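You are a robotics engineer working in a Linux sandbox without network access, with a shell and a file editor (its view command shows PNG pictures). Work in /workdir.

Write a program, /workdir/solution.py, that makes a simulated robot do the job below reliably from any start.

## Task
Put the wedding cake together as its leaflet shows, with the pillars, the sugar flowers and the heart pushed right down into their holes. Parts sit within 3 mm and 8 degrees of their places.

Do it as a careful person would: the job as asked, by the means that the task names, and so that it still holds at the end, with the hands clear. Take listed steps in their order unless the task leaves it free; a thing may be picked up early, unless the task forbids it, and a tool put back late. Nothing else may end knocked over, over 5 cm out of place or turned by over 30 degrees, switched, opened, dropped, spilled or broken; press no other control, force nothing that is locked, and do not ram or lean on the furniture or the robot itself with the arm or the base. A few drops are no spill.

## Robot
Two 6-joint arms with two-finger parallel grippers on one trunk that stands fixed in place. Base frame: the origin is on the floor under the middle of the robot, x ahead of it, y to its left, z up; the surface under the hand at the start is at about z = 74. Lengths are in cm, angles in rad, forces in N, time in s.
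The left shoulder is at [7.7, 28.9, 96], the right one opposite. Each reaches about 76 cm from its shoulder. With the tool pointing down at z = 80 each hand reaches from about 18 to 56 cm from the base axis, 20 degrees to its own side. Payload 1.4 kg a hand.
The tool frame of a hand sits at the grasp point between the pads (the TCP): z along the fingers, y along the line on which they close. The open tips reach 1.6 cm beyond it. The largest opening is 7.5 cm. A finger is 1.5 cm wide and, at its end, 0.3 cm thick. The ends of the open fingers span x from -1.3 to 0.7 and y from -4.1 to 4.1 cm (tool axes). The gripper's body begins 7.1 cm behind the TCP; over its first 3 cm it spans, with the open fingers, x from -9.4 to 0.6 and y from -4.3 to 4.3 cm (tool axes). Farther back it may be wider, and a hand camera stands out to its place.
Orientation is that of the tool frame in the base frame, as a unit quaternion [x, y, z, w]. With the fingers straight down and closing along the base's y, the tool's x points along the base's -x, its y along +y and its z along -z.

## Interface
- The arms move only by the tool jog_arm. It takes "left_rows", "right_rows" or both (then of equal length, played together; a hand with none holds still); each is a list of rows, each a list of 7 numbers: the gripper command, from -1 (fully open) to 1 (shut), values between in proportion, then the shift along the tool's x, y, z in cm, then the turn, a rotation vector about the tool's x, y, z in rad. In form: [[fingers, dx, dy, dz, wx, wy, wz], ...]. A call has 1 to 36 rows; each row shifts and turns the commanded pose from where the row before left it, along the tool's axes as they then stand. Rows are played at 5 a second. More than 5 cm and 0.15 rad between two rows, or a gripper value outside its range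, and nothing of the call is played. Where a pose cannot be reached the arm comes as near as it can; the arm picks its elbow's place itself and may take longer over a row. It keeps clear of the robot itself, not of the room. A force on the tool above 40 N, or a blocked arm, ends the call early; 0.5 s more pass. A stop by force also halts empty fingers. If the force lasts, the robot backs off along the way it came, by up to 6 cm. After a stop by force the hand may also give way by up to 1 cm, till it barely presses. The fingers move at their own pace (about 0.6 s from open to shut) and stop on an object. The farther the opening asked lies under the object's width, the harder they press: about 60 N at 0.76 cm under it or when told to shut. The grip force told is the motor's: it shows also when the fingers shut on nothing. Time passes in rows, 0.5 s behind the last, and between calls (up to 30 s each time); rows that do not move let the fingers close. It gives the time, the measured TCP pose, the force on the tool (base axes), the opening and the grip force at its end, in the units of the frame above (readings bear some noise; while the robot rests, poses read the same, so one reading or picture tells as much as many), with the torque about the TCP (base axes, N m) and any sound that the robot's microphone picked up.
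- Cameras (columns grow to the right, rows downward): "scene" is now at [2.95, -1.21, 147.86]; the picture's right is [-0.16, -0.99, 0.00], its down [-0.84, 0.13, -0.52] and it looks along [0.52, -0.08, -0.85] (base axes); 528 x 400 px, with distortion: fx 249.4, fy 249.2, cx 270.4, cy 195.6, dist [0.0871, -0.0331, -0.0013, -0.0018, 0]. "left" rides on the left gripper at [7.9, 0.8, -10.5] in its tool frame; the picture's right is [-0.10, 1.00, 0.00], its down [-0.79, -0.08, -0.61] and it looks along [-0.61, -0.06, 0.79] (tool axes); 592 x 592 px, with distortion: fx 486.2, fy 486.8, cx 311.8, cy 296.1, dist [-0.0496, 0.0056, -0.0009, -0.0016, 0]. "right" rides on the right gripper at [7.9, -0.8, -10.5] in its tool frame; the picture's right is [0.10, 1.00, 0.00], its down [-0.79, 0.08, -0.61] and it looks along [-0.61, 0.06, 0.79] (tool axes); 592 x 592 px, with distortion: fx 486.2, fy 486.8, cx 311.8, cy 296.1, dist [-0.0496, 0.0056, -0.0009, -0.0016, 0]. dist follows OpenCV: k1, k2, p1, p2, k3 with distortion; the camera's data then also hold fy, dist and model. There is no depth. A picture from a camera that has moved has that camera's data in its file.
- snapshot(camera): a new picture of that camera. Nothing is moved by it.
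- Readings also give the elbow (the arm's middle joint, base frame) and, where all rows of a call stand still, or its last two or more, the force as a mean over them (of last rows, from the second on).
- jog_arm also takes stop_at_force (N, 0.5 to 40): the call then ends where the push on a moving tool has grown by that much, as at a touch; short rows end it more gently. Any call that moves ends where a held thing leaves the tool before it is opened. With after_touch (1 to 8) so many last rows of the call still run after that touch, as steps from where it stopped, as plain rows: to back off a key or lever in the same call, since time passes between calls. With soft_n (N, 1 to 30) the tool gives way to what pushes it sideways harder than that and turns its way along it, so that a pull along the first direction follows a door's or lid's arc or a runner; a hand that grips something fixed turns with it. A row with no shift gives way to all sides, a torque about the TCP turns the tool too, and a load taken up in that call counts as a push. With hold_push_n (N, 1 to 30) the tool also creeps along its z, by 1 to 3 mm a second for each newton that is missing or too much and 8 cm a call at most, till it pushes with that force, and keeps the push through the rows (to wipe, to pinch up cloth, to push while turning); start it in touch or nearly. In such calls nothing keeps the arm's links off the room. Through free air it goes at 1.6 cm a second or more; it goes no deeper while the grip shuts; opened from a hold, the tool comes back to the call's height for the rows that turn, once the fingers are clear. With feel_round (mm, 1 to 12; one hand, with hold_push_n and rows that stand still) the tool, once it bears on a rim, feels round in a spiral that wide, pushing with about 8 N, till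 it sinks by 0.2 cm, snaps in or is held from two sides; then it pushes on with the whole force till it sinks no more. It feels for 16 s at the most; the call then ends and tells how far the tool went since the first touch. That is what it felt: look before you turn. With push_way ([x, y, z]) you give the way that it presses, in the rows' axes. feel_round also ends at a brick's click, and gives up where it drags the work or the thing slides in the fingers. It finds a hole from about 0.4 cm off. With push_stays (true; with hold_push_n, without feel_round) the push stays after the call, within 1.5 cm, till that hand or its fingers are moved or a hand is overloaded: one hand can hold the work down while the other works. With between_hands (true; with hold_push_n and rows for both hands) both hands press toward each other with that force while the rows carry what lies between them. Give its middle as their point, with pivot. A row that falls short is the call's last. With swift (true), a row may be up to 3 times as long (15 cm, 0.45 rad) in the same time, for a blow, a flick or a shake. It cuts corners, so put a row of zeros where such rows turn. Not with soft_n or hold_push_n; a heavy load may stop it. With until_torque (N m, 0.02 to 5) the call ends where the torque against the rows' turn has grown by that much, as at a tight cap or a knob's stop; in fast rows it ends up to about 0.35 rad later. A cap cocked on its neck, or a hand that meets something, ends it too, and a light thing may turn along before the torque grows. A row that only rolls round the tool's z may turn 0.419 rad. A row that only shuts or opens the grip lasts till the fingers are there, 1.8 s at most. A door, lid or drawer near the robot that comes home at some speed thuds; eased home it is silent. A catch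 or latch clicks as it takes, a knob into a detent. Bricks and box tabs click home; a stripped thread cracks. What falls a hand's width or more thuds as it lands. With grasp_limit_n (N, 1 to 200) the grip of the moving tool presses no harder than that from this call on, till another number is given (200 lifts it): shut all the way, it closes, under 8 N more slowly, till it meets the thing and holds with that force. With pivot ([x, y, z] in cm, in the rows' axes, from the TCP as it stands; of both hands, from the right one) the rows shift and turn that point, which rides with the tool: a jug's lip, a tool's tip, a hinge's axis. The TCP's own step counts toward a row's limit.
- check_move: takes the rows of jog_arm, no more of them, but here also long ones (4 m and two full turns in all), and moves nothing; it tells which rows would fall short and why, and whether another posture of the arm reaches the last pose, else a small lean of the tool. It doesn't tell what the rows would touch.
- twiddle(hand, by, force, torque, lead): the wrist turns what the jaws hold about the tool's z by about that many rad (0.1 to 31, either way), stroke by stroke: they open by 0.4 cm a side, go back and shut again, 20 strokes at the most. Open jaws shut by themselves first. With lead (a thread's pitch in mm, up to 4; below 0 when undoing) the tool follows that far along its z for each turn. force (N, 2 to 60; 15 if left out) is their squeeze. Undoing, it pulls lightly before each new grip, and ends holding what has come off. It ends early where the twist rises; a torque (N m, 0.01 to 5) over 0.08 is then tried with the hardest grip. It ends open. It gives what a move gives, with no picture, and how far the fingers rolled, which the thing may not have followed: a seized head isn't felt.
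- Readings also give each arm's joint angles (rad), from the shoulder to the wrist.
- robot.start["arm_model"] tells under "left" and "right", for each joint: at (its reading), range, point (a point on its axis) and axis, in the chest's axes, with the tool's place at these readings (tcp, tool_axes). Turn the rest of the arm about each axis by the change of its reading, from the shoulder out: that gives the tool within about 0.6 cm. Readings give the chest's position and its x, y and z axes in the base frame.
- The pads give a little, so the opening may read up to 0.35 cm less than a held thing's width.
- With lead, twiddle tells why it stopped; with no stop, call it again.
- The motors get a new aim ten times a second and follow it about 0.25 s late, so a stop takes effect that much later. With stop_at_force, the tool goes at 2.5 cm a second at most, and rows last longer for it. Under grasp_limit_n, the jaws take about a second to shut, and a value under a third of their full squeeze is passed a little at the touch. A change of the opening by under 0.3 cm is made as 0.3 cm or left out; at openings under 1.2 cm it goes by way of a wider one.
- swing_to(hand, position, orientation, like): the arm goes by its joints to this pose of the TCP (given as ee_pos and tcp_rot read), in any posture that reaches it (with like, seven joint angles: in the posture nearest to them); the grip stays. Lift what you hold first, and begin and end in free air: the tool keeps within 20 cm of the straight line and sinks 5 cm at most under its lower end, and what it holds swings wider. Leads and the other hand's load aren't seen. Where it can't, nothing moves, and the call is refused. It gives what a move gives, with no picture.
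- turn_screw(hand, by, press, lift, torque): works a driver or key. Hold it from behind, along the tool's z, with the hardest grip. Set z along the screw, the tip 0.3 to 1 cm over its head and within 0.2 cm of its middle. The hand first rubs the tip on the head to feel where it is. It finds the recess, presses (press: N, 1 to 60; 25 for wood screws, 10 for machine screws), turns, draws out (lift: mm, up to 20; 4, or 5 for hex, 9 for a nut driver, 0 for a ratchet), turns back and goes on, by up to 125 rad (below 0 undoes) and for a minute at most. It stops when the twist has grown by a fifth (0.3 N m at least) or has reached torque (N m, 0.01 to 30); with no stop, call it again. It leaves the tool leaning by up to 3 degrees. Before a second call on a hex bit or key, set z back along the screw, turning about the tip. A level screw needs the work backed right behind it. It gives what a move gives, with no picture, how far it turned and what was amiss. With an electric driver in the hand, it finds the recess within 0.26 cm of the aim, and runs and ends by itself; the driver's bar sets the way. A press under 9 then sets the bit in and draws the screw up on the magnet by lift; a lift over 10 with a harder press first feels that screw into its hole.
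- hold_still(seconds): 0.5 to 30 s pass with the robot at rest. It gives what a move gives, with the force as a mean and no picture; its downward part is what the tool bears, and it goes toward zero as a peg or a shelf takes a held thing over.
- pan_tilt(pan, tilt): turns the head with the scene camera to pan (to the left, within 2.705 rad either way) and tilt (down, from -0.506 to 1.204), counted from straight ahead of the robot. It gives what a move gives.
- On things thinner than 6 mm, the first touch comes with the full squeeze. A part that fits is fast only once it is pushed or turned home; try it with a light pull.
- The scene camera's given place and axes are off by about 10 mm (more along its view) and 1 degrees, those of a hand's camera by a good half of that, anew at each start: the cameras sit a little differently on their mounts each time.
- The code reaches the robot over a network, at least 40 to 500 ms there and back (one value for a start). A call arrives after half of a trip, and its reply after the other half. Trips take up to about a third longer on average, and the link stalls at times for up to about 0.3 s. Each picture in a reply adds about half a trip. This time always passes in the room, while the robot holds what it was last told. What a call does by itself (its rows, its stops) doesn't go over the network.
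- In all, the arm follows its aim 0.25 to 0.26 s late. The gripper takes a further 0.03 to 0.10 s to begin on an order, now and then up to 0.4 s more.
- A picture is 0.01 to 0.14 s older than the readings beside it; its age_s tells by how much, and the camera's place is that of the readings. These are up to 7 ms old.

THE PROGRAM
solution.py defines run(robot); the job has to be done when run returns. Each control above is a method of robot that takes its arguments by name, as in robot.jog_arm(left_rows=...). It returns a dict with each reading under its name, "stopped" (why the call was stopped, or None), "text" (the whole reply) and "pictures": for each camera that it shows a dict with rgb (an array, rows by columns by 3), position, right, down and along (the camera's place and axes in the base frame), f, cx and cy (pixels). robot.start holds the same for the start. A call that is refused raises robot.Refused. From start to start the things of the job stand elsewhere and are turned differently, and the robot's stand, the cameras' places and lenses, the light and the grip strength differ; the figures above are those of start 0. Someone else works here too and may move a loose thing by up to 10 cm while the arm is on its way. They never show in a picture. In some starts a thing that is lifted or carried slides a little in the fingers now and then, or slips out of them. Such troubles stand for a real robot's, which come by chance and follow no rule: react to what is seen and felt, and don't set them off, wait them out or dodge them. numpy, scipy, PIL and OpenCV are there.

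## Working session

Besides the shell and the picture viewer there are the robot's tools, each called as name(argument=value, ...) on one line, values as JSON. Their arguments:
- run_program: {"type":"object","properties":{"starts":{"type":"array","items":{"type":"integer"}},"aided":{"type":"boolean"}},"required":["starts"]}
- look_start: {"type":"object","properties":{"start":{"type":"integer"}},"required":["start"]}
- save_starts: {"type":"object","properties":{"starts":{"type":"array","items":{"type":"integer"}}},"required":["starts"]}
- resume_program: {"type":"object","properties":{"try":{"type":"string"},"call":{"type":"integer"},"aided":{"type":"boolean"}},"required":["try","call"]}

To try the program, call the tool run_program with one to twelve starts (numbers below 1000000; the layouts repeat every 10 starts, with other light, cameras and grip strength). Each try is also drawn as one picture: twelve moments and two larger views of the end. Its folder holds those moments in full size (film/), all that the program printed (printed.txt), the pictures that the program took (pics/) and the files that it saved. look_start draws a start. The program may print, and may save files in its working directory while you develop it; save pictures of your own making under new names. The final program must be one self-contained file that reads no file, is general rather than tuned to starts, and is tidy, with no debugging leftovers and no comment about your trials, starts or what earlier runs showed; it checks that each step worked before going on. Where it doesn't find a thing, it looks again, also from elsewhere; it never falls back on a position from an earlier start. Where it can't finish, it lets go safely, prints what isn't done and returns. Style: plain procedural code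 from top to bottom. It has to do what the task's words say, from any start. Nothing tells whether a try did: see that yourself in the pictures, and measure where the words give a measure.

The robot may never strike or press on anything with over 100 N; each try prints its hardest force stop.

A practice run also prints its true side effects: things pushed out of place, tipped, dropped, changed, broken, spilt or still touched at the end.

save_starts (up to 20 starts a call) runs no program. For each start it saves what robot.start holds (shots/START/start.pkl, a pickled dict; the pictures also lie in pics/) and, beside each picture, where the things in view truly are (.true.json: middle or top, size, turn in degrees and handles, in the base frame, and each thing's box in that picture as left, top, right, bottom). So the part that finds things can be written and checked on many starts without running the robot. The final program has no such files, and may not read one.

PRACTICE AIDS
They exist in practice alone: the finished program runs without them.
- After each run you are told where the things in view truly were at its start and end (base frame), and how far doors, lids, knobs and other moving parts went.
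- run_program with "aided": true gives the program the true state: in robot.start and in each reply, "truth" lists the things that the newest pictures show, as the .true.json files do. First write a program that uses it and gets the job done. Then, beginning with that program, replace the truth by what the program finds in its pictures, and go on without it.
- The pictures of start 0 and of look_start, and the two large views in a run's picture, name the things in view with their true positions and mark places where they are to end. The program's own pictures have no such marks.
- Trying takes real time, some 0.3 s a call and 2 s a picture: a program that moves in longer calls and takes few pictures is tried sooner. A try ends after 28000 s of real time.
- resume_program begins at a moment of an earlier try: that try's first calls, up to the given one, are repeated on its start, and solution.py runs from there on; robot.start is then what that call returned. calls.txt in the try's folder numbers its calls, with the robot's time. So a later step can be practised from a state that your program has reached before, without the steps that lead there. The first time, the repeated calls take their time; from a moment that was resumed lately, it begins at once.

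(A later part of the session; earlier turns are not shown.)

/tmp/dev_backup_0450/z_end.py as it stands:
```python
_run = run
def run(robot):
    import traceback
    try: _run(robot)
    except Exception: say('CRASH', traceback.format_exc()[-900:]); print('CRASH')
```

run_program(starts=[51,53,55,56,58,59], aided=true)

```text
start 51: the program ran to its end; ended at 351 s after 228 calls; force stops 0; side effects: none; picture: runs/051_start51/film.png
truly, at the start (base frame, cm): bottom cake tier middle [45.5, 5.0, 78.1], turned -90.0 degrees; middle cake tier middle [47.9, 28.4, 78.7], turned -82.0 degrees; top cake tier middle [41.3, 53.0, 76.6], turned 126.0 degrees; cake pillar middle [39.5, 41.5, 80.7], turned -90.0 degrees; pillar collar middle [26.9, 19.5, 74.8], turned -71.0 degrees; cake pillar middle [45.5, 41.5, 80.7], turned -90.0 degrees; pillar collar middle [28.1, 29.5, 74.8], turned -43.0 degrees; cake pillar middle [51.5, 41.5, 80.7], turned -90.0 degrees; pillar collar middle [50.3, 52.8, 74.8], turned 134.0 degrees; sugar rose middle [28.6, 6.7, 76.2], turned -82.0 degrees; sugar rose middle [32.1, -9.5, 75.0], turned 161.0 degrees; sugar rose middle [31.2, -41.6, 76.2], turned 49.0 degrees; sugar rose middle [51.6, -28.2, 76.0], turned -44.0 degrees; sugar rose middle [34.6, -37.6, 76.2], turned 50.0 degrees; sugar rose middle [49.6, -25.5, 76.1], turned 111.0 degrees; sugar rosebud middle [27.8, -14.9, 76.1], turned 177.0 degrees
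truly, at the end (base frame, cm): bottom cake tier middle [45.5, 5.0, 78.1], turned -90.0 degrees; middle cake tier middle [47.8, 28.3, 78.7], turned -82.0 degrees; top cake tier middle [41.3, 53.0, 76.6], turned 126.0 degrees; cake pillar middle [39.5, 41.5, 80.7], turned -90.0 degrees; pillar collar middle [26.9, 19.5, 74.8], turned -71.0 degrees; cake pillar middle [45.5, 41.5, 80.7], turned -90.0 degrees; pillar collar middle [28.1, 29.5, 74.8], turned -43.0 degrees; cake pillar middle [51.5, 41.5, 80.7], turned -90.0 degrees; pillar collar middle [50.3, 52.8, 74.8], turned 134.0 degrees; sugar rose middle [28.6, 6.7, 76.2], turned -82.0 degrees; sugar rose middle [32.1, -9.5, 75.0], turned 161.0 degrees; sugar rose middle [31.2, -41.6, 76.2], turned 49.0 degrees; sugar rose middle [51.6, -28.2, 76.0], turned -44.0 degrees; sugar rose middle [34.6, -37.6, 76.2], turned 50.0 degrees; sugar rose middle [49.6, -25.5, 76.1], turned 111.0 degrees; sugar rosebud middle [27.8, -14.9, 76.1], turned 177.0 degrees

start 53: the program ran to its end; ended at 393 s after 228 calls; force stops 0; side effects: none; picture: runs/051_start53/film.png
truly, at the start (base frame, cm): bottom cake tier middle [45.5, -5.0, 78.1], turned -90.0 degrees; middle cake tier middle [50.0, 17.9, 78.7], turned -71.0 degrees; top cake tier middle [31.9, 24.1, 76.6], turned -147.0 degrees; cake pillar middle [37.3, 36.9, 80.7], turned -97.0 degrees; pillar collar middle [62.3, 21.3, 74.8], turned -114.0 degrees; cake pillar middle [43.2, 36.2, 80.7], turned -97.0 degrees; pillar collar middle [32.2, 10.3, 74.8], turned 9.0 degrees; cake pillar middle [49.2, 35.6, 80.7], turned -97.0 degrees; pillar collar middle [29.9, 35.9, 74.8], turned 8.0 degrees; sugar rose middle [49.6, -43.0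, 76.2], turned 149.0 degrees; sugar rose middle [50.2, -24.1, 76.2], turned -104.0 degrees; sugar rose middle [28.6, -50.0, 75.0], turned -96.0 degrees; sugar rose middle [27.5, 4.6, 76.2], turned -7.0 degrees; sugar rose middle [32.9, -42.2, 76.1], turned 58.0 degrees; sugar rose middle [43.8, -28.0, 77.0], turned -90.0 degrees; sugar rosebud middle [28.7, -4.0, 76.1], turned -23.0 degrees
truly, at the end (base frame, cm): bottom cake tier middle [45.5, -5.0, 78.1], turned -90.0 degrees; middle cake tier middle [50.0, 18.0, 78.7], turned -73.0 degrees; top cake tier middle [31.9, 24.1, 76.6], turned -147.0 degrees; cake pillar middle [37.3, 36.9, 80.7], turned -97.0 degrees; cake pillar middle [43.2, 36.2, 80.7], turned -97.0 degrees; pillar collar middle [32.2, 10.3, 74.8], turned 9.0 degrees; cake pillar middle [49.2, 35.6, 80.7], turned -97.0 degrees; pillar collar middle [29.9, 35.9, 74.8], turned 8.0 degrees; sugar rose middle [49.6, -43.0, 76.2], turned 149.0 degrees; sugar rose middle [50.2, -24.1, 76.2], turned -104.0 degrees; sugar rose middle [28.6, -50.0, 75.0], turned -96.0 degrees; sugar rose middle [27.5, 4.6, 76.2], turned -7.0 degrees; sugar rose middle [32.9, -42.2, 76.1], turned 58.0 degrees; sugar rose middle [43.8, -28.0, 77.0], turned -90.0 degrees; sugar rosebud middle [28.7, -4.0, 76.1], turned -23.0 degrees; sugar rosebud middle [41.6, -50.2, 76.0], turned -54.0 degrees

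start 55: the program ran to its end; ended at 102 s after 58 calls; force stops 0; side effects: cake mid broken; picture: runs/051_start55/film.png
truly, at the start (base frame, cm): bottom cake tier middle [40.5, -5.0, 78.1], turned -90.0 degrees; middle cake tier middle [58.8, 17.4, 78.7], turned -6.0 degrees; top cake tier middle [30.5, 12.9, 76.6], turned 71.0 degrees; cake pillar middle [27.2, 23.9, 80.7], turned -90.0 degrees; pillar collar middle [22.7, 8.2, 74.8], turned -106.0 degrees; cake pillar middle [33.2, 23.9, 80.7], turned -90.0 degrees; pillar collar middle [30.2, 44.8, 74.8], turned 12.0 degrees; cake pillar middle [39.2, 23.8, 80.7], turned -90.0 degrees; pillar collar middle [46.1, 39.4, 74.8], turned -31.0 degrees; sugar rose middle [23.5, -22.2, 76.2], turned 71.0 degrees; sugar rose middle [21.0, -45.2, 76.2], turned 115.0 degrees; sugar rose middle [25.1, -36.7, 77.0], turned 132.0 degrees; sugar rose middle [39.1, -57.3, 75.3], turned 33.0 degrees; sugar rose middle [34.0, -35.1, 77.0], turned 150.0 degrees; sugar rose middle [44.7, -37.7, 76.2], turned -124.0 degrees; sugar rosebud middle [31.9, -13.7, 75.4], turned 132.0 degrees
truly, at the end (base frame, cm): bottom cake tier middle [40.5, -5.0, 78.1], turned -90.0 degrees; middle cake tier middle [58.7, 17.5, 78.7], turned -6.0 degrees; top cake tier middle [30.5, 12.9, 76.6], turned 71.0 degrees; cake pillar middle [27.2, 23.9, 80.7], turned -90.0 degrees; pillar collar middle [22.7, 8.2, 74.8], turned -106.0 degrees; cake pillar middle [33.2, 23.9, 80.7], turned -90.0 degrees; pillar collar middle [30.2, 44.8, 74.8], turned 12.0 degrees; cake pillar middle [39.2, 23.8, 80.7], turned -90.0 degrees; pillar collar middle [46.1, 39.4, 74.8], turned -31.0 degrees; sugar rose middle [23.5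, -22.2, 76.2], turned 71.0 degrees; sugar rose middle [21.0, -45.2, 76.2], turned 115.0 degrees; sugar rose middle [25.1, -36.7, 77.0], turned 132.0 degrees; sugar rose middle [39.1, -57.3, 75.3], turned 33.0 degrees; sugar rose middle [34.0, -35.1, 77.0], turned 150.0 degrees; sugar rose middle [44.7, -37.7, 76.2], turned -124.0 degrees; sugar rosebud middle [31.9, -13.7, 75.4], turned 132.0 degrees

start 56: the program ran to its end; ended at 114 s after 70 calls; force stops 0; side effects: cake mid broken; picture: runs/051_start56/film.png
truly, at the start (base frame, cm): bottom cake tier middle [49.3, 6.1, 78.1], turned -90.0 degrees; middle cake tier middle [63.0, 28.4, 78.7], turned -179.0 degrees; top cake tier middle [49.8, 24.4, 76.6], turned 62.0 degrees; cake pillar middle [36.1, 37.4, 80.7], turned -88.0 degrees; pillar collar middle [31.5, 29.7, 74.8], turned -158.0 degrees; cake pillar middle [42.1, 37.7, 80.7], turned -88.0 degrees; pillar collar middle [37.5, 24.1, 74.8], turned 128.0 degrees; cake pillar middle [48.1, 37.9, 80.7], turned -88.0 degrees; pillar collar middle [30.2, 13.3, 74.8], turned -157.0 degrees; sugar rose middle [32.3, 6.9, 76.2], turned 127.0 degrees; sugar rose middle [48.2, -36.0, 75.3], turned -177.0 degrees; sugar rose middle [27.6, -26.1, 76.2], turned 63.0 degrees; sugar rose middle [45.5, -10.3, 76.2], turned -50.0 degrees; sugar rose middle [28.0, -14.4, 76.2], turned -105.0 degrees; sugar rose middle [49.7, -29.3, 75.0], turned -101.0 degrees; sugar rosebud middle [31.4, -0.1, 76.1], turned 132.0 degrees
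truly, at the end (base frame, cm): bottom cake tier middle [49.3, 6.1, 78.1], turned -90.0 degrees; middle cake tier middle [63.0, 28.4, 78.7], turned -178.0 degrees; top cake tier middle [49.8, 24.4, 76.6], turned 62.0 degrees; cake pillar middle [36.1, 37.4, 80.7], turned -88.0 degrees; pillar collar middle [31.5, 29.7, 74.8], turned -158.0 degrees; cake pillar middle [42.1, 37.7, 80.7], turned -88.0 degrees; pillar collar middle [37.5, 24.1, 74.8], turned 128.0 degrees; cake pillar middle [48.1, 37.9, 80.7], turned -88.0 degrees; pillar collar middle [30.2, 13.3, 74.8], turned -157.0 degrees; sugar rose middle [32.3, 6.9, 76.2], turned 127.0 degrees; sugar rose middle [48.2, -36.0, 75.3], turned -177.0 degrees; sugar rose middle [27.6, -26.1, 76.2], turned 63.0 degrees; sugar rose middle [45.5, -10.3, 76.2], turned -50.0 degrees; sugar rose middle [28.0, -14.4, 76.2], turned -105.0 degrees; sugar rose middle [49.7, -29.3, 75.0], turned -101.0 degrees; sugar rosebud middle [31.4, -0.1, 76.1], turned 132.0 degrees

start 58: the program ran to its end; ended at 374 s after 231 calls; force stops 0; side effects: cake mid broken; picture: runs/051_start58/film.png
truly, at the start (base frame, cm): bottom cake tier middle [45.5, 0.0, 78.1], turned -90.0 degrees; middle cake tier middle [60.3, 20.8, 78.7], turned 1.0 degrees; top cake tier middle [36.4, 37.5, 76.6], turned -75.0 degrees; cake pillar middle [48.1, 41.0, 80.7], turned -106.0 degrees; pillar collar middle [29.3, 13.7, 74.8], turned -113.0 degrees; pillar collar middle [38.2, 27.0, 74.8], turned 25.0 degrees; cake pillar middle [59.6, 37.7, 80.7], turned -106.0 degrees; pillar collar middle [28.3, 29.6, 74.8], turned -126.0 degrees; sugar rose middle [39.1, -19.7, 77.0], turned 34.0 degrees; sugar rose middle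 [50.6, -19.4, 76.2], turned 98.0 degrees; sugar rose middle [26.8, -36.4, 76.2], turned 91.0 degrees; sugar rose middle [32.6, -46.6, 76.2], turned -152.0 degrees; sugar rose middle [39.4, -44.8, 76.2], turned 169.0 degrees; sugar rose middle [28.3, -31.0, 76.2], turned -180.0 degrees; sugar rosebud middle [49.8, -35.4, 76.0], turned -69.0 degrees; sugar rosebud middle [29.9, -13.5, 76.0], turned 121.0 degrees
truly, at the end (base frame, cm): bottom cake tier middle [45.5, 0.0, 78.1], turned -90.0 degrees; middle cake tier middle [59.9, 20.7, 78.7], turned 4.0 degrees; top cake tier middle [36.4, 37.5, 76.6], turned -75.0 degrees; cake pillar middle [48.1, 41.0, 80.7], turned -106.0 degrees; pillar collar middle [29.3, 13.7, 74.8], turned -113.0 degrees; cake pillar middle [53.8, 39.4, 80.7], turned -106.0 degrees; pillar collar middle [38.2, 27.0, 74.8], turned 25.0 degrees; cake pillar middle [59.6, 37.7, 80.7], turned -106.0 degrees; pillar collar middle [28.3, 29.6, 74.8], turned -126.0 degrees; sugar rose middle [39.1, -19.7, 77.0], turned 34.0 degrees; sugar rose middle [50.6, -19.4, 76.2], turned 98.0 degrees; sugar rose middle [26.8, -36.4, 76.2], turned 91.0 degrees; sugar rose middle [32.6, -46.6, 76.2], turned -152.0 degrees; sugar rose middle [39.4, -44.8, 76.2], turned 169.0 degrees; sugar rose middle [28.3, -31.0, 76.2], turned -180.0 degrees; sugar rosebud middle [49.8, -35.4, 76.0], turned -69.0 degrees

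start 59: the program ran to its end; ended at 368 s after 228 calls; force stops 0; side effects: none; picture: runs/051_start59/film.png
truly, at the start (base frame, cm): bottom cake tier middle [45.5, 0.0, 78.1], turned -90.0 degrees; middle cake tier middle [48.5, 21.1, 78.7], turned 86.0 degrees; top cake tier middle [46.5, 46.3, 76.6], turned -103.0 degrees; cake pillar middle [40.9, 37.2, 80.7], turned -96.0 degrees; pillar collar middle [28.3, 43.3, 74.8], turned 23.0 degrees; cake pillar middle [46.8, 36.6, 80.7], turned -96.0 degrees; pillar collar middle [29.3, 17.8, 74.8], turned -54.0 degrees; cake pillar middle [52.8, 36.0, 80.7], turned -96.0 degrees; pillar collar middle [35.6, 16.6, 74.8], turned -68.0 degrees; sugar rose middle [27.6, -10.5, 76.2], turned -29.0 degrees; sugar rose middle [25.3, -28.1, 76.2], turned -44.0 degrees; sugar rose middle [50.9, -31.7, 75.3], turned 120.0 degrees; sugar rose middle [43.0, -15.3, 76.2], turned -2.0 degrees; sugar rose middle [32.1, -44.8, 76.2], turned 162.0 degrees; sugar rosebud middle [27.7, -1.8, 76.1], turned 39.0 degrees; sugar rosebud middle [31.8, -41.6, 76.0], turned 177.0 degrees
truly, at the end (base frame, cm): bottom cake tier middle [45.5, 0.0, 78.1], turned -90.0 degrees; middle cake tier middle [48.5, 20.8, 78.7], turned 88.0 degrees; top cake tier middle [46.5, 46.3, 76.6], turned -103.0 degrees; cake pillar middle [40.9, 37.2, 80.7], turned -96.0 degrees; pillar collar middle [28.3, 43.3, 74.8], turned 23.0 degrees; cake pillar middle [46.8, 36.6, 80.7], turned -96.0 degrees; pillar collar middle [29.3, 17.8, 74.8], turned -54.0 degrees; cake pillar middle [52.8, 36.0, 80.7], turned -96.0 degrees; pillar collar middle [35.6, 16.6, 74.8], turned -68.0 degrees; sugar rose middle [27.6, -10.5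, 76.2], turned -29.0 degrees; sugar rose middle [25.3, -28.1, 76.2], turned -44.0 degrees; sugar rose middle [50.9, -31.7, 75.3], turned 120.0 degrees; sugar rose middle [43.0, -15.3, 76.2], turned -2.0 degrees; sugar rose middle [32.1, -44.8, 76.2], turned 162.0 degrees; sugar rose middle [50.2, -23.6, 76.2], turned 1.0 degrees; sugar rosebud middle [27.7, -1.8, 76.1], turned 39.0 degrees
```

```bash
cd /workdir; for d in runs/051*; do echo $d; grep -E "^L |CRASH|Error|!!" $d/log.txt | cut -c1-90; done
```

```text
runs/051_start51
L 1 1.54 1.18/2.6 1.0 1.16/1.8 1.15/0.8 1.14/0.6 1.14/0.6 dent -0
L 2 1.94 1.08/0.8 2.0 1.08/1.2 1.08/1.7 1.09/1.7 1.08/2.1 dent -0
L 3 2.28 1.16/3.9 1.6 1.13/2.5 1.12/1.6 0.92/43.8 0.95/5.9 dent 0
L 1 1.66 1.12/31.2 1.0 1.09/2.2 1.09/2.6 1.09/1.7 1.09/1.9 dent 0
L 2 2.09 1.02/2.0 2.1 1.03/2.4 1.03/3.1 1.03/2.3 1.03/2.8 dent 0
L 3 2.33 1.14/5.9 1.6 1.10/3.2 1.08/2.7 1.08/2.3 1.07/1.8 dent 0
L 1 1.78 1.15/4.2 1.2 1.12/2.3 1.10/1.8 1.10/1.8 1.09/1.2 dent 0
L 2 2.18 1.02/1.5 2.2 1.03/2.6 1.03/3.0 1.03/2.6 1.03/2.8 dent 0
L 3 1.54 1.18/2.7 1.0 1.06/16.7 0.98/4.0 0.98/3.9 0.98/4.1 dent 0
L 1 1.99 1.16/3.0 1.5 1.13/2.1 1.12/1.6 1.12/0.4 1.10/0.7 dent 0
L 2 2.32 1.08/2.2 2.1 1.08/1.7 1.08/1.2 1.08/1.5 1.08/2.0 dent 0
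L 3 1.68 1.07/1.9 1.8 1.07/1.9 1.07/1.6 1.07/1.5 1.07/1.9 dent 0
L 1 2.06 1.09/28.7 1.4 1.04/2.0 1.04/2.0 1.04/2.3 1.04/2.5 dent 0
L 2 2.64 1.19/1.5 1.8 1.04/36.4 1.01/2.9 1.01/2.8 1.01/3.0 dent 0
L 3 1.81 1.18/3.0 1.2 1.15/1.7 0.94/2.4 0.97/4.0 0.97/4.3 dent -0
L 1 2.27 1.07/2.0 2.1 1.07/2.1 1.07/1.6 1.07/2.0 1.07/2.0 dent 0
L 2 1.57 1.19/1.7 1.0 1.01/2.1 1.03/2.2 1.03/3.2 1.03/2.6 dent -0
L 3 2.03 1.14/5.7 1.4 1.09/3.5 1.08/2.3 1.07/2.3 1.07/2.6 dent -0
L 4 2.57 1.06/1.9 2.3 1.06/2.2 1.06/1.7 1.06/1.7 1.06/2.7 dent -0
L 4 1.76 1.15/4.4 1.2 1.12/3.1 0.96/18.0 0.92/5.2 0.94/6.6 dent 1
L 4 2.14 1.07/1.5 2.0 1.07/2.2 1.07/1.8 1.07/1.6 1.07/1.8 dent 1
runs/051_start53
L 1 1.52 1.17/2.8 1.2 1.14/1.7 1.14/0.6 1.14/1.3 1.14/0.6 dent -0
L 2 1.94 1.09/2.3 2.1 1.08/1.7 1.08/2.2 1.08/2.1 1.08/2.8 dent -0
L 3 2.27 1.08/2.2 2.3 1.08/2.3 1.08/2.1 1.08/1.8 1.08/1.9 dent -0
L 1 1.68 1.07/1.9 1.9 1.07/2.5 1.07/2.7 1.07/1.7 1.07/1.6 dent -1
L 2 2.07 1.16/3.8 1.6 1.12/2.7 1.10/1.9 1.10/1.3 1.10/0.8 dent -1
L 3 2.60 1.03/3.5 2.5 1.03/2.9 1.03/3.3 1.03/3.6 1.03/3.7 dent -0
L 1 1.83 1.18/2.6 1.6 1.16/1.1 1.14/0.7 1.14/1.1 1.14/0.6 dent -0
L 2 2.15 1.18/1.2 1.6 1.07/17.1 1.01/3.6 1.01/4.0 1.01/3.8 dent -0
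L 3 1.52 1.17/2.6 1.2 1.09/19.7 0.97/3.8 0.99/4.7 1.00/5.2 dent -1
L 1 2.00 1.08/2.1 2.0 1.08/1.8 1.08/2.4 1.08/2.0 1.08/2.7 dent -0
L 2 2.27 1.07/1.6 2.3 1.07/1.9 1.07/2.6 1.07/2.1 1.07/1.8 dent -1
L 3 1.66 1.07/1.9 2.2 1.07/1.9 1.07/2.0 1.07/2.2 1.07/1.9 dent -1
L 1 2.07 1.16/4.2 1.5 1.12/2.9 1.10/1.9 1.10/1.6 1.10/2.0 dent -0
L 2 2.60 1.08/1.9 2.5 1.08/1.9 1.08/2.1 1.08/2.1 1.08/2.3 dent -1
L 3 1.89 0.97/3.9 2.1 0.99/3.9 1.00/5.0 1.00/4.9 1.00/5.0 dent -0
L 1 2.30 1.08/1.8 2.3 1.08/1.2 1.08/1.8 1.08/1.7 1.08/1.3 dent -0
L 2 1.59 1.01/1.9 1.9 1.04/3.0 1.04/3.0 1.04/2.8 1.04/2.9 dent -1
L 3 2.04 1.14/5.7 1.6 1.10/3.3 1.08/2.6 1.08/1.6 1.08/1.8 dent -0
L 4 2.57 1.08/2.0 2.5 1.07/2.0 1.07/2.1 1.07/1.6 1.07/2.4 dent -0
L 4 1.77 1.16/4.1 1.4 1.12/2.7 0.91/3.1 0.96/5.4 0.97/5.9 dent -0
L 4 2.17 1.14/7.0 1.6 1.08/4.6 1.07/2.5 1.05/3.3 1.05/2.7 dent -0
runs/051_start55
L 1 1.52 1.16/1.9 1.1 1.14/1.5 1.14/1.4 1.14/0.8 1.14/0.8 dent -0
L 2 1.94 1.13/5.8 1.3 1.08/2.5 1.08/2.4 1.08/2.4 1.08/2.1 dent -0
L 3 2.28 0.87/24.0 2.4 0.81/19.4 0.80/19.2 0.80/18.6 0.80/18.9 dent 7
L 1 1.71 0.82/46.5 1.6 0.88/5.8 0.79/36.2 0.68/29.4 0.64/27.0 dent 18
runs/051_start56
L 1 1.44 1.08/1.1 1.5 1.08/2.1 1.08/1.8 1.08/1.9 1.08/2.0 dent -0
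L 2 1.87 1.04/2.1 1.9 1.04/2.7 1.04/2.9 1.04/2.1 1.04/2.2 dent -0
L 3 2.27 1.01/5.1 2.1 1.01/4.6 1.01/4.7 1.01/4.9 1.01/5.1 dent -0
L 1 1.62 1.04/2.3 1.7 1.04/2.9 1.04/2.3 1.04/2.8 1.04/2.9 dent -0
L 2 2.05 1.15/1.3 1.5 0.86/31.8 0.76/25.7 0.72/24.3 0.72/23.1 dent 13
runs/051_start58
L 1 1.54 1.18/2.5 1.1 1.16/1.4 1.16/1.4 1.15/0.1 1.15/0.7 dent 0
L 2 1.85 1.19/2.8 1.3 1.18/1.3 0.98/3.2 1.00/3.4 1.01/4.2 dent 1
L 3 2.32 1.03/3.3 2.2 1.03/3.3 1.03/3.0 1.03/3.6 1.03/3.9 dent 0
L 1 1.63 1.09/1.8 1.8 1.09/1.8 1.09/1.6 1.09/2.2 1.09/1.7 dent 0
L 2 2.09 1.16/5.0 1.5 1.13/2.6 1.12/1.9 1.10/1.7 1.10/1.5 dent 0
L 3 2.62 1.03/3.2 2.5 1.03/3.3 1.03/3.4 1.03/3.2 1.03/3.7 dent 1
L 1 1.82 1.18/2.6 1.3 1.16/1.6 1.15/1.5 1.15/1.0 1.14/0.6 dent 1
L 2 2.24 1.07/1.7 2.2 1.08/2.0 1.08/1.9 1.08/2.1 1.08/2.0 dent 3
L 3 1.58 1.04/2.1 1.9 1.04/2.8 1.06/2.7 1.06/2.8 1.06/2.5 dent 2
L 1 1.94 1.08/1.9 2.0 1.08/1.7 1.08/2.0 1.08/1.9 1.08/2.1 dent 3
L 2 2.28 1.02/3.8 2.2 1.02/3.8 1.02/3.3 1.02/3.4 1.02/3.7 dent 3
L 3 1.72 1.09/1.5 1.9 1.08/2.7 1.08/2.5 1.08/2.4 1.08/1.8 dent 3
L 1 2.08 1.16/4.4 1.5 1.13/2.1 1.12/1.9 1.10/1.7 1.10/1.8 dent 2
L 2 2.62 1.08/1.6 2.4 1.08/1.8 1.08/1.9 1.08/2.4 1.08/2.7 dent 2
L 3 1.88 1.04/2.7 2.0 1.04/3.6 1.04/3.0 1.06/3.3 1.04/2.9 dent 2
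L 1 2.24 1.06/3.7 2.2 1.04/3.4 1.04/3.4 1.04/3.3 1.04/3.7 dent 2
L 2 1.64 1.04/3.1 1.8 1.03/3.5 1.03/3.3 1.03/3.2 1.03/2.8 dent 2
L 3 2.03 1.14/6.5 1.5 1.09/3.7 1.08/2.3 1.08/2.6 1.08/1.9 dent 2
L 4 2.58 1.07/2.0 2.4 1.07/2.3 1.07/1.8 1.07/2.5 1.07/2.6 dent 2
L 4 1.78 1.15/4.4 1.3 1.12/3.1 1.01/22.7 0.91/4.7 0.94/6.7 dent 4
L 4 2.14 0.86/33.0 2.2 0.76/26.4 0.73/25.0 0.72/24.7 0.71/24.0 dent 17
runs/051_start59
L 1 1.46 1.10/1.9 1.6 1.09/1.4 1.09/1.5 1.09/1.3 1.09/0.8 dent -0
L 2 1.89 1.01/1.4 2.2 1.02/2.7 1.02/2.6 1.02/2.6 1.02/2.9 dent -0
L 3 2.34 1.14/6.2 1.6 1.10/3.4 1.09/2.9 1.07/3.0 1.07/2.2 dent -0
L 1 1.66 1.07/2.5 1.8 1.06/2.6 1.06/1.4 1.06/2.0 1.06/1.7 dent -0
L 2 2.06 1.15/4.9 1.4 1.10/2.4 1.10/2.1 1.09/2.0 1.09/1.6 dent -0
L 3 2.59 1.07/1.5 2.4 1.07/1.9 1.07/2.3 1.07/2.1 1.07/2.1 dent -0
L 1 1.78 1.15/5.0 1.3 1.12/2.8 1.10/1.7 1.10/1.2 1.10/1.2 dent -0
L 2 2.21 0.98/4.7 2.7 0.98/5.1 0.98/5.0 0.98/5.1 0.98/5.0 dent -0
L 3 1.58 0.98/3.7 1.8 0.98/4.5 0.99/4.8 0.99/5.0 0.99/4.7 dent -0
L 1 1.98 1.06/1.0 2.0 1.07/1.8 1.07/2.0 1.07/2.3 1.07/2.4 dent -0
L 2 2.27 1.01/3.8 2.2 1.01/3.8 1.01/3.8 1.01/3.3 1.01/3.7 dent -0
L 3 1.71 1.02/3.3 1.8 1.02/3.1 1.02/3.7 1.02/3.7 1.02/3.0 dent -0
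L 1 2.11 1.17/2.5 1.5 1.15/1.6 1.14/1.0 1.14/1.3 1.14/0.4 dent -0
L 2 2.64 1.09/1.0 2.4 1.09/1.4 1.09/1.8 1.09/1.9 1.09/1.6 dent -0
L 3 1.89 0.98/4.7 2.0 0.98/5.0 0.98/5.4 0.98/5.5 0.98/4.6 dent -0
L 1 2.27 1.06/1.9 2.2 1.06/2.4 1.06/2.4 1.07/1.6 1.07/1.9 dent -0
L 2 1.57 1.01/36.3 1.2 1.02/3.1 1.02/3.1 1.02/3.3 1.02/3.3 dent -0
L 3 2.02 1.14/6.6 1.5 1.09/3.5 1.07/2.8 1.06/2.4 1.06/2.2 dent -0
L 4 2.56 1.02/4.3 2.4 1.02/4.4 1.01/4.0 1.01/4.0 1.01/4.0 dent -0
L 4 1.71 1.15/2.6 1.3 1.10/22.2 0.96/3.7 0.98/4.6 0.98/5.1 dent -0
L 4 2.18 0.96/4.0 2.2 0.98/4.8 0.98/5.2 0.98/4.4 0.98/4.7 dent -0
```

```bash
cd /workdir; ls; wc -l dev/c*.py dev/x_dev.py dev/z_end.py; cat mk; cat dev/c15_parts.py dev/c2_move.py
```

```text
__pycache__
dev
mk
mont.py
pics
runs
shots
solution.py
start0
v
    97 dev/c15_parts.py
   158 dev/c1_kin.py
   190 dev/c2_move.py
   121 dev/c3_cal.py
   172 dev/c4_plan.py
   260 dev/c55_see.py
    98 dev/c5_grasp.py
   130 dev/c6_start.py
   152 dev/c7_aim.py
   295 dev/c85_seat.py
   192 dev/c8_fetch.py
    61 dev/c9_run.py
    80 dev/x_dev.py
     5 dev/z_end.py
  2011 total
#!/bin/bash
cd /workdir; cat dev/c1_kin.py dev/c15_parts.py $(python3 -c "import glob;print(*sorted(glob.glob('dev/c[2-9]*_*.py'),key=lambda f:f.replace('_','!')))") dev/x_dev.py "$@" dev/z_end.py > /workdir/solution.py; python3 -m py_compile solution.py; rm -f v/a.png


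# ---------------------------------------------------------------- the parts

GREEN, BLUE, WHITE, WOOD, LEAF, YELLOW, PINK, RED, DARK = 2 ** np.arange(9)
PINCH = np.array([-0.15, 0.0, 1.0])  # the point between the pads at which parts are held


def ring(radius, degrees):
    return radius * np.column_stack([np.cos(np.radians(degrees)), np.sin(np.radians(degrees)), np.zeros(len(degrees))])


def turned(*profile):
    """Points on a body of revolution, from its (height, radius) pairs."""
    return np.vstack([ring(radius, np.arange(0, 360, 22.5)) + height * UP for height, radius in profile])


STEM = ((0, 0.15), (0.12, 0.25), (1.4, 0.25))
BUD_HOLES = ring(4.5, [60, 300, 180]) + 6.7 * UP


def flower(name, count, colour, radius, height, grip):
    head = turned(*[(2.3 + (height - 2.3) * h, radius * r) for h, r in
                    ((0, 0.4), (0.18, 0.78), (0.42, 1), (0.68, 0.95), (0.88, 0.68), (1, 0.3))])
    return Record(name=name, count=count, shape=((0, 2.4, 0.25), (2.4, height, radius)), grip=grip,
                  widths=(1.3 * radius, 2 * radius), squeeze=40, lean=0.5, headings=HEADINGS, turns=36,
                  weight=0, depth=2.4, edge=STEM, ribbon=None, middle=(2.3 + height) / 2,
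                  spot=(colour | LEAF, radius, (75.2, 76.2, 77.4, 78.2)),
                  looks=((colour, head), (WHITE, turned((0, 0.25), (2.0, 0.25))),
                         (LEAF, turned((2.15, 0.3), (2.45, 0.55 * radius)))))


# shape: cylinders (from, to, radius) above the foot. grip: the height at which it is gripped.
# widths: the least and most that it measures there. lean, headings: how the hand best leans on it, from which sides.
# turns: in how many turns about its axis it looks the same. depth: how far it goes into or over its place.
# edge: the profile (height, radius) of its lower end. ribbon: the same of a tier's ribbon's upper edge.
# spot: the colour, radius and levels at which its `middle` is searched. looks: convex pieces and their colours.
LARGE_ROSE = flower("large rose", 1, RED, 2.05, 5.4, 3.9)
ROSE = flower("rose", 6, PINK, 1.35, 4.4, 3.55)
BUD = flower("rosebud", 3, YELLOW, 1.15, 4.1, 3.45)
HEART_EDGE = ((0.3, 2.4), (1.75, 3.85), (2.05, 4.55), (1.75, 5.3), (1.0, 5.55))
HEART = Record(name="heart", count=1, shape=((0, 2.6, 0.3), (2.6, 5.6, 2.1)), grip=4.6,
               widths=(0.7, 4.1), squeeze=30, lean=0.55, headings=HEADINGS[::9], turns=2,
               weight=0, depth=1.6, edge=STEM, ribbon=None, middle=4.2, spot=(YELLOW, 1.2, (74.8, 79.8)),
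               looks=((YELLOW, np.array([(x, side * y, z) for y, z in HEART_EDGE for x in (-0.35, 0.35) for side in (-1, 1)])),
                      (YELLOW, turned((1.6, 0.55), (2.5, 0.55)))))
PILLAR = Record(name="pillar", count=3, shape=((0, 12.5, 0.8),), grip=9.0,
                widths=(1.3, 1.6), squeeze=40, lean=0.3, headings=HEADINGS, turns=36,
                weight=0, depth=7.0, edge=((0, 0.52), (0.6, 0.8), (3.5, 0.8)), ribbon=None,
                middle=8.0, spot=(WHITE, 0.8, (74.8, 82.5)), looks=((WHITE, turned((3.0, 0.8), (12.5, 0.8))),))
COLLAR = Record(name="collar", count=3, shape=((0, 1.6, 1.35),), grip=1.1,
                widths=(2.2, 2.7), squeeze=40, lean=0.4, headings=HEADINGS, turns=36,
                weight=0, depth=5.5, edge=((0, 1.35), (1.6, 1.35)), ribbon=None, middle=0.8, spot=(YELLOW, 1.45, (75.0,)),
                looks=((YELLOW, turned((0, 1.35), (1.6, 1.35))), (~YELLOW, turned((0.9, 0.55)))))
MIDDLE_TIER = Record(name="middle tier", count=1,
                     shape=((0, 1.0, 5.0), (1.0, 1.4, 6.9), (1.4, 6.7, 6.1), (6.7, 9.5, 0.6)), grip=7.9,
                     widths=(0.9, 1.2), squeeze=11.5, lean=0.6, headings=HEADINGS[3::6], turns=3,
                     weight=4.0, depth=1.0, edge=((1.0, 6.9), (1.4, 6.9)), ribbon=(2.95, 6.0),
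                     middle=4.0, spot=(WHITE | PINK, 6.8, (78.0,)),
                     looks=((WHITE | PINK, turned((1.0, 6.9), (1.4, 6.9), (6.3, 6.1), (6.7, 5.7))),))
TOP_TIER = Record(name="top tier", count=1, shape=((0, 5.2, 2.85),), grip=3.9,
                  widths=(4.3, 5.5), squeeze=4, lean=0.5, headings=HEADINGS, turns=36,
                  weight=0.75, depth=2.8, edge=((0, 2.9), (0.3, 2.95)), ribbon=(1.5, 2.75),
                  middle=2.6, spot=(WHITE | PINK, 3.0, (76.6,)),
                  looks=((WHITE | PINK, turned((0.1, 2.95), (4.9, 2.75), (5.2, 2.45))),))
FLOWERS = (LARGE_ROSE, ROSE, BUD)
TIERS = (MIDDLE_TIER, TOP_TIER)  # these are soft, and narrower along the closing line while they are gripped
KINDS = (*TIERS, PILLAR, HEART, COLLAR, *FLOWERS)


def make_thing(kind, foot, axis=UP, yaw=0.0):
    return Record(kind=kind, foot=np.array(foot, float), axis=unit(axis), yaw=yaw, grip=kind.grip, widths=kind.widths,
                  squash=np.eye(3), seated=False, quality=0.0)


def middle_of(thing):
    return thing.foot + thing.kind.middle * thing.axis


def tipped_to(axis):
    """The least rotation that takes the vertical to this axis."""
    hinge = np.array([-axis[1], axis[0], 0.0])
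    return rotation((unit(hinge) if norm(hinge) > 1e-6 else np.array([1.0, 0, 0])) * np.arctan2(norm(hinge), axis[2]))


def frame_of(thing):
    return tipped_to(thing.axis) @ turn(2, thing.yaw)


def held(arm):
    """The arm's load, which is known in the tool frame, as a thing in the base frame."""
    frame = arm.rot @ arm.load.frame
    spoke = frame[:, 0] @ tipped_to(frame[:, 2])
    thing = make_thing(arm.load.kind, arm.pos + arm.rot @ arm.load.foot, frame[:, 2], np.arctan2(spoke[1], spoke[0]))
    if thing.kind in TIERS:
        thing.squash -= np.clip(1 - arm.gap / thing.kind.widths[1], 0, 0.25) * np.outer(arm.rot[:, 1], arm.rot[:, 1])
    return thing


# ---------------------------------------------------------------- moving and looking

def take_readings(world, reply):
    world.reply = reply
    for arm in world.arms.values():
        q = nominal_joints(arm, np.array(reply[arm.name + "_ee_pos"]),
                           Rotation.from_quat(reply[arm.name + "_tcp_rot"]).as_matrix())
        if arm.q is not None:
            arm.heading = np.where(np.abs(q - arm.q) > 0.004, np.sign(q - arm.q), arm.heading)
        arm.q = q
        arm.pos, arm.rot = true_pose(arm, q, arm.heading)
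        arm.gap = reply[arm.name + "_finger_gap"]
        arm.force = np.array(reply[arm.name + "_force"])


def rows_through(arm, aims, grip):
    """Rows for jog_arm that lead the commanded pose through these joint angles."""
    pos, rot = chain(arm, np.vstack([arm.aim, aims]))[:2]
    back = rot[:-1].transpose(0, 2, 1)
    steps = np.hstack([apply(back, np.diff(pos, axis=0)), rotvec(back @ rot[1:])])
    return [[float(grip), *map(float, step)] for step in steps]


def effort(arm, way):
    """The length of each step of a way through joint angles, in rows at full speed."""
    pos, rot = chain(arm, way)[:2]
    turns = np.arccos(np.clip(((rot[..., :-1, :, :] * rot[..., 1:, :, :]).sum((-1, -2)) - 1) / 2, -1, 1))
    return np.maximum(norm(np.diff(pos, axis=-2)) / 4.8, turns / 0.145)


def spaced(arm, start, aims, longest=1.0):
    """The way from `start` through the joint angles, cut into steps of at most so many rows."""
    out = []
    for aim in aims:
        count = int(8 * effort(arm, np.linspace(start, aim, 9)).max() / longest) + 1
        out.extend(np.linspace(start, aim, count + 1)[1:])
        start = aim
    return np.array(out)


def take_over(world, arm):
    """Make the arm's present pose its commanded one, which is unknown at first and after a stop."""
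    arm.aim = arm.q
    pos, rot = chain(arm, arm.q)[:2]
    try:
        take_readings(world, world.robot.swing_to(hand=arm.name, position=pos.tolist(),
                                                  orientation=Rotation.from_matrix(rot).as_quat().tolist()))
    except world.robot.Refused:
        pass


def play(world, arm, aims, **options):
    """Command the joint angles, one in each row. Tells whether all of them were played."""
    pos, _, points, axes = chain(arm, np.array(aims))
    aims = aims - arm.droop - weight_torque(points, axes, pos, arm.weight) / STIFFNESS
    aims = spaced(arm, arm.aim, np.clip(aims, JOINT_LOW + 0.005, JOINT_HIGH - 0.005))
    for first in range(0, len(aims), 36):
        part = aims[first:first + 36]
        reply = world.robot.jog_arm(**{arm.name + "_rows": rows_through(arm, part, arm.grip)}, **options)
        arm.aim = part[-1]
        take_readings(world, reply)
        if reply["stopped"] or "out of reach" in reply["text"]:
            take_over(world, arm)
            return False
    return True


def strain(arm, q):
    """Each joint's friction at joint angles q, as a share of its usual one: the shoulder's grows with its load."""
    return np.where(np.arange(6) == 1, (np.abs(gravity_torque(arm, q)) + 2) / 10, 1)


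def glide(world, arm, aims, speed=0.85, touching=False):
    """Ease through the joint angles, leading each joint by its friction, which is learned in free air."""
    way = np.vstack([arm.q, spaced(arm, arm.q, aims, 0.25)])
    gone = np.concatenate([[0], np.cumsum(effort(arm, way) + 1e-6)])
    count = np.ceil(gone[-1] / speed + 2.2)
    row = np.arange(count)
    pace = np.minimum(1, np.minimum((row + 0.6) / 2.2, (count - row - 0.4) / 3))
    q = np.column_stack([np.interp(np.cumsum(pace) / pace.sum() * gone[-1], gone, joint) for joint in way.T])
    turning = np.clip(np.diff(np.vstack([arm.q, q]), axis=0) / pace[:, None] / 0.003, -1, 1)
    led = q + turning * arm.trail * strain(arm, q)
    if not play(world, arm, np.vstack([led, led[-1], led[-1], q[-1]])):
        return False
    DEV.glides.append((arm.name, speed, count, q[-1], q[-1] - way[0], turning[-1], q[-1] - arm.q, arm.trail, bool(arm.load), arm.droop))  #D
    if not touching:
        last_way = np.trunc(turning[-3:].mean(0))
        short = np.clip(q[-1] - arm.q, -0.01, 0.01) * last_way
        arm.trail = np.clip(arm.trail + 0.12 * short, 0.3 * FRICTION, 2.2 * FRICTION)
        arm.droop = np.clip(arm.droop - 0.1 * short * last_way, -1.2 * FRICTION, 1.2 * FRICTION)
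    return True


def straight_way(arm, start, goal, count):
    """Joint angles (..., count, 6) on which the tool goes straight from one posture to another."""
    (p, r), (p_goal, r_goal) = chain(arm, start)[:2], chain(arm, goal)[:2]
    share = np.linspace(0, 1, count)[:, None]
    turns = rotvec(np.nan_to_num(np.swapaxes(r, -1, -2) @ r_goal).reshape(-1, 3, 3)).reshape(p.shape)
    steps = rotation((turns[..., None, :] * share).reshape(-1, 3)).reshape(p.shape[:-1] + (count, 3, 3))
    return nominal_joints(arm, p[..., None, :] + (p_goal - p)[..., None, :] * share, r[..., None, :, :] @ steps)


def slide(world, arm, pos, rot, speed=0.5, touching=False):
    """Go straight to a pose, or as far toward it as the arm reaches."""
    goal = joints_for(arm, pos, rot)
    if joint_room(goal) < 0:
        share = np.linspace(0, 1, 12)[:, None]
        way = joints_for(arm, arm.pos + share * (pos - arm.pos), rot)
        goal = np.vstack([arm.q, way[joint_room(way) > 0]])[-1]
    way = straight_way(arm, arm.q, goal, 7)[1:]
    return glide(world, arm, np.vstack([way[joint_room(way) > 0], goal]), speed, touching)


def levers(arm, point):
    """How far a point of the tool goes for a turn of each joint, (3, 6)."""
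    pos, rot, points, axes = chain(arm, arm.q + arm.zero)
    return np.cross(axes, pos + rot @ point - points).T


def nudge(world, arm, point, target, within=0.06, height_within=0.2, tries=6):
    """Bring a point of the tool right to a target by short pulses that overcome the joints' stiction."""
    for attempt in range(tries + 1):
        miss = target - arm.pos - arm.rot @ point
        if attempt == tries or norm(miss[:2]) < within and abs(miss[2]) < height_within:
            return miss
        lever, start, wanted = levers(arm, point), arm.q, np.zeros(6)
        if abs(miss[2]) > height_within:
            wanted[[1, 3, 4]] = np.linalg.solve(lever[:, [1, 3, 4]], miss)
        else:
            wanted[[3, 4]] = np.linalg.solve(lever[:2, [3, 4]], miss[:2])
        wanted = np.clip(wanted, -0.06, 0.06) * (np.abs(wanted) * norm(lever.T) > within / 2)
        far, way = np.abs(wanted) > 0.012, np.sign(wanted)
        lead = way * arm.stiction * strain(arm, start)
        play(world, arm, [start + lead + wanted * np.where(far, 1.2, 2.2), start + wanted + 0.8 * far * lead, start + wanted])
        DEV.nudges.append((arm.name, start, wanted, arm.q - start, arm.stiction, arm.trail, arm.droop, arm.weight, DEV.n))  #D
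        short = np.clip(way * (wanted - (arm.q - start)), -0.004, 0.004)
        arm.stiction = np.clip(arm.stiction + 0.7 * short, 0.5 * FRICTION, 2.2 * FRICTION)


def set_opening(world, arm, gap, squeeze=None):
    arm.grip = float(np.clip(1 - 2 * gap / 7.5, -1, 1))
    play(world, arm, [arm.q], **({} if squeeze is None else {"grasp_limit_n": squeeze}))


def look(world, arm=None):
    """A new picture from this arm's camera, or from the head's, with the camera's corrected pose."""
    name = arm.name if arm else "scene"
    shot = world.robot.snapshot(camera=name)["pictures"][name]
    view = Record(arm=arm, rgb=np.asarray(shot["rgb"]), colours=None, dist=np.array(shot.get("dist", np.zeros(5)), float),
                  matrix=np.array([[shot["f"], 0, shot["cx"]], [0, shot.get("fy", shot["f"]), shot["cy"]], [0, 0, 1]]),
                  pos=np.array(shot["position"], float), rot=np.column_stack([shot["right"], shot["down"], shot["along"]]))
    if arm:
        rot = view.rot @ arm.mount_rot.T
        view.q = nominal_joints(arm, view.pos - rot @ arm.mount_pos, rot)
        view.heading, view.gap = arm.heading, arm.gap
        place_view(view)
    return view


def place_view(view):
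    view.tool_pos, view.tool_rot = true_pose(view.arm, view.q, view.heading)
    view.pos = view.tool_pos + view.tool_rot @ view.arm.cam_pos
    view.rot = view.tool_rot @ view.arm.cam_rot


def project(view, points):
    """Pixels of base-frame points (..., 3)."""
    local = (np.asarray(points, float) - view.pos) @ view.rot
    depth = np.maximum(local[..., 2], 0.5)
    x, y = np.clip(local[..., 0] / depth, -1.6, 1.6), np.clip(local[..., 1] / depth, -1.6, 1.6)
    k1, k2, p1, p2, k3 = view.dist
    r2 = x * x + y * y
    gain = 1 + r2 * (k1 + r2 * (k2 + r2 * k3))
    u = x * gain + 2 * p1 * x * y + p2 * (r2 + 2 * x * x)
    v = y * gain + p1 * (r2 + 2 * y * y) + 2 * p2 * x * y
    return np.stack([view.matrix[0, 0] * u + view.matrix[0, 2], view.matrix[1, 1] * v + view.matrix[1, 2]], -1)


def straighten(view, pixels):
    """Pixels as points (x, y, 1) in the camera's frame."""
    flat = cv2.undistortPoints(np.asarray(pixels, float).reshape(-1, 1, 2), view.matrix, view.dist)
    return np.hstack([flat[:, 0], np.ones((len(flat), 1))])


def on_level(view, pixels, z):
    """Where the rays through these pixels meet the level plane at height z."""
    rays = straighten(view, pixels) @ view.rot.T
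    return view.pos + rays * (z - view.pos[2]) / np.minimum(rays[:, 2:], -1e-3)
```

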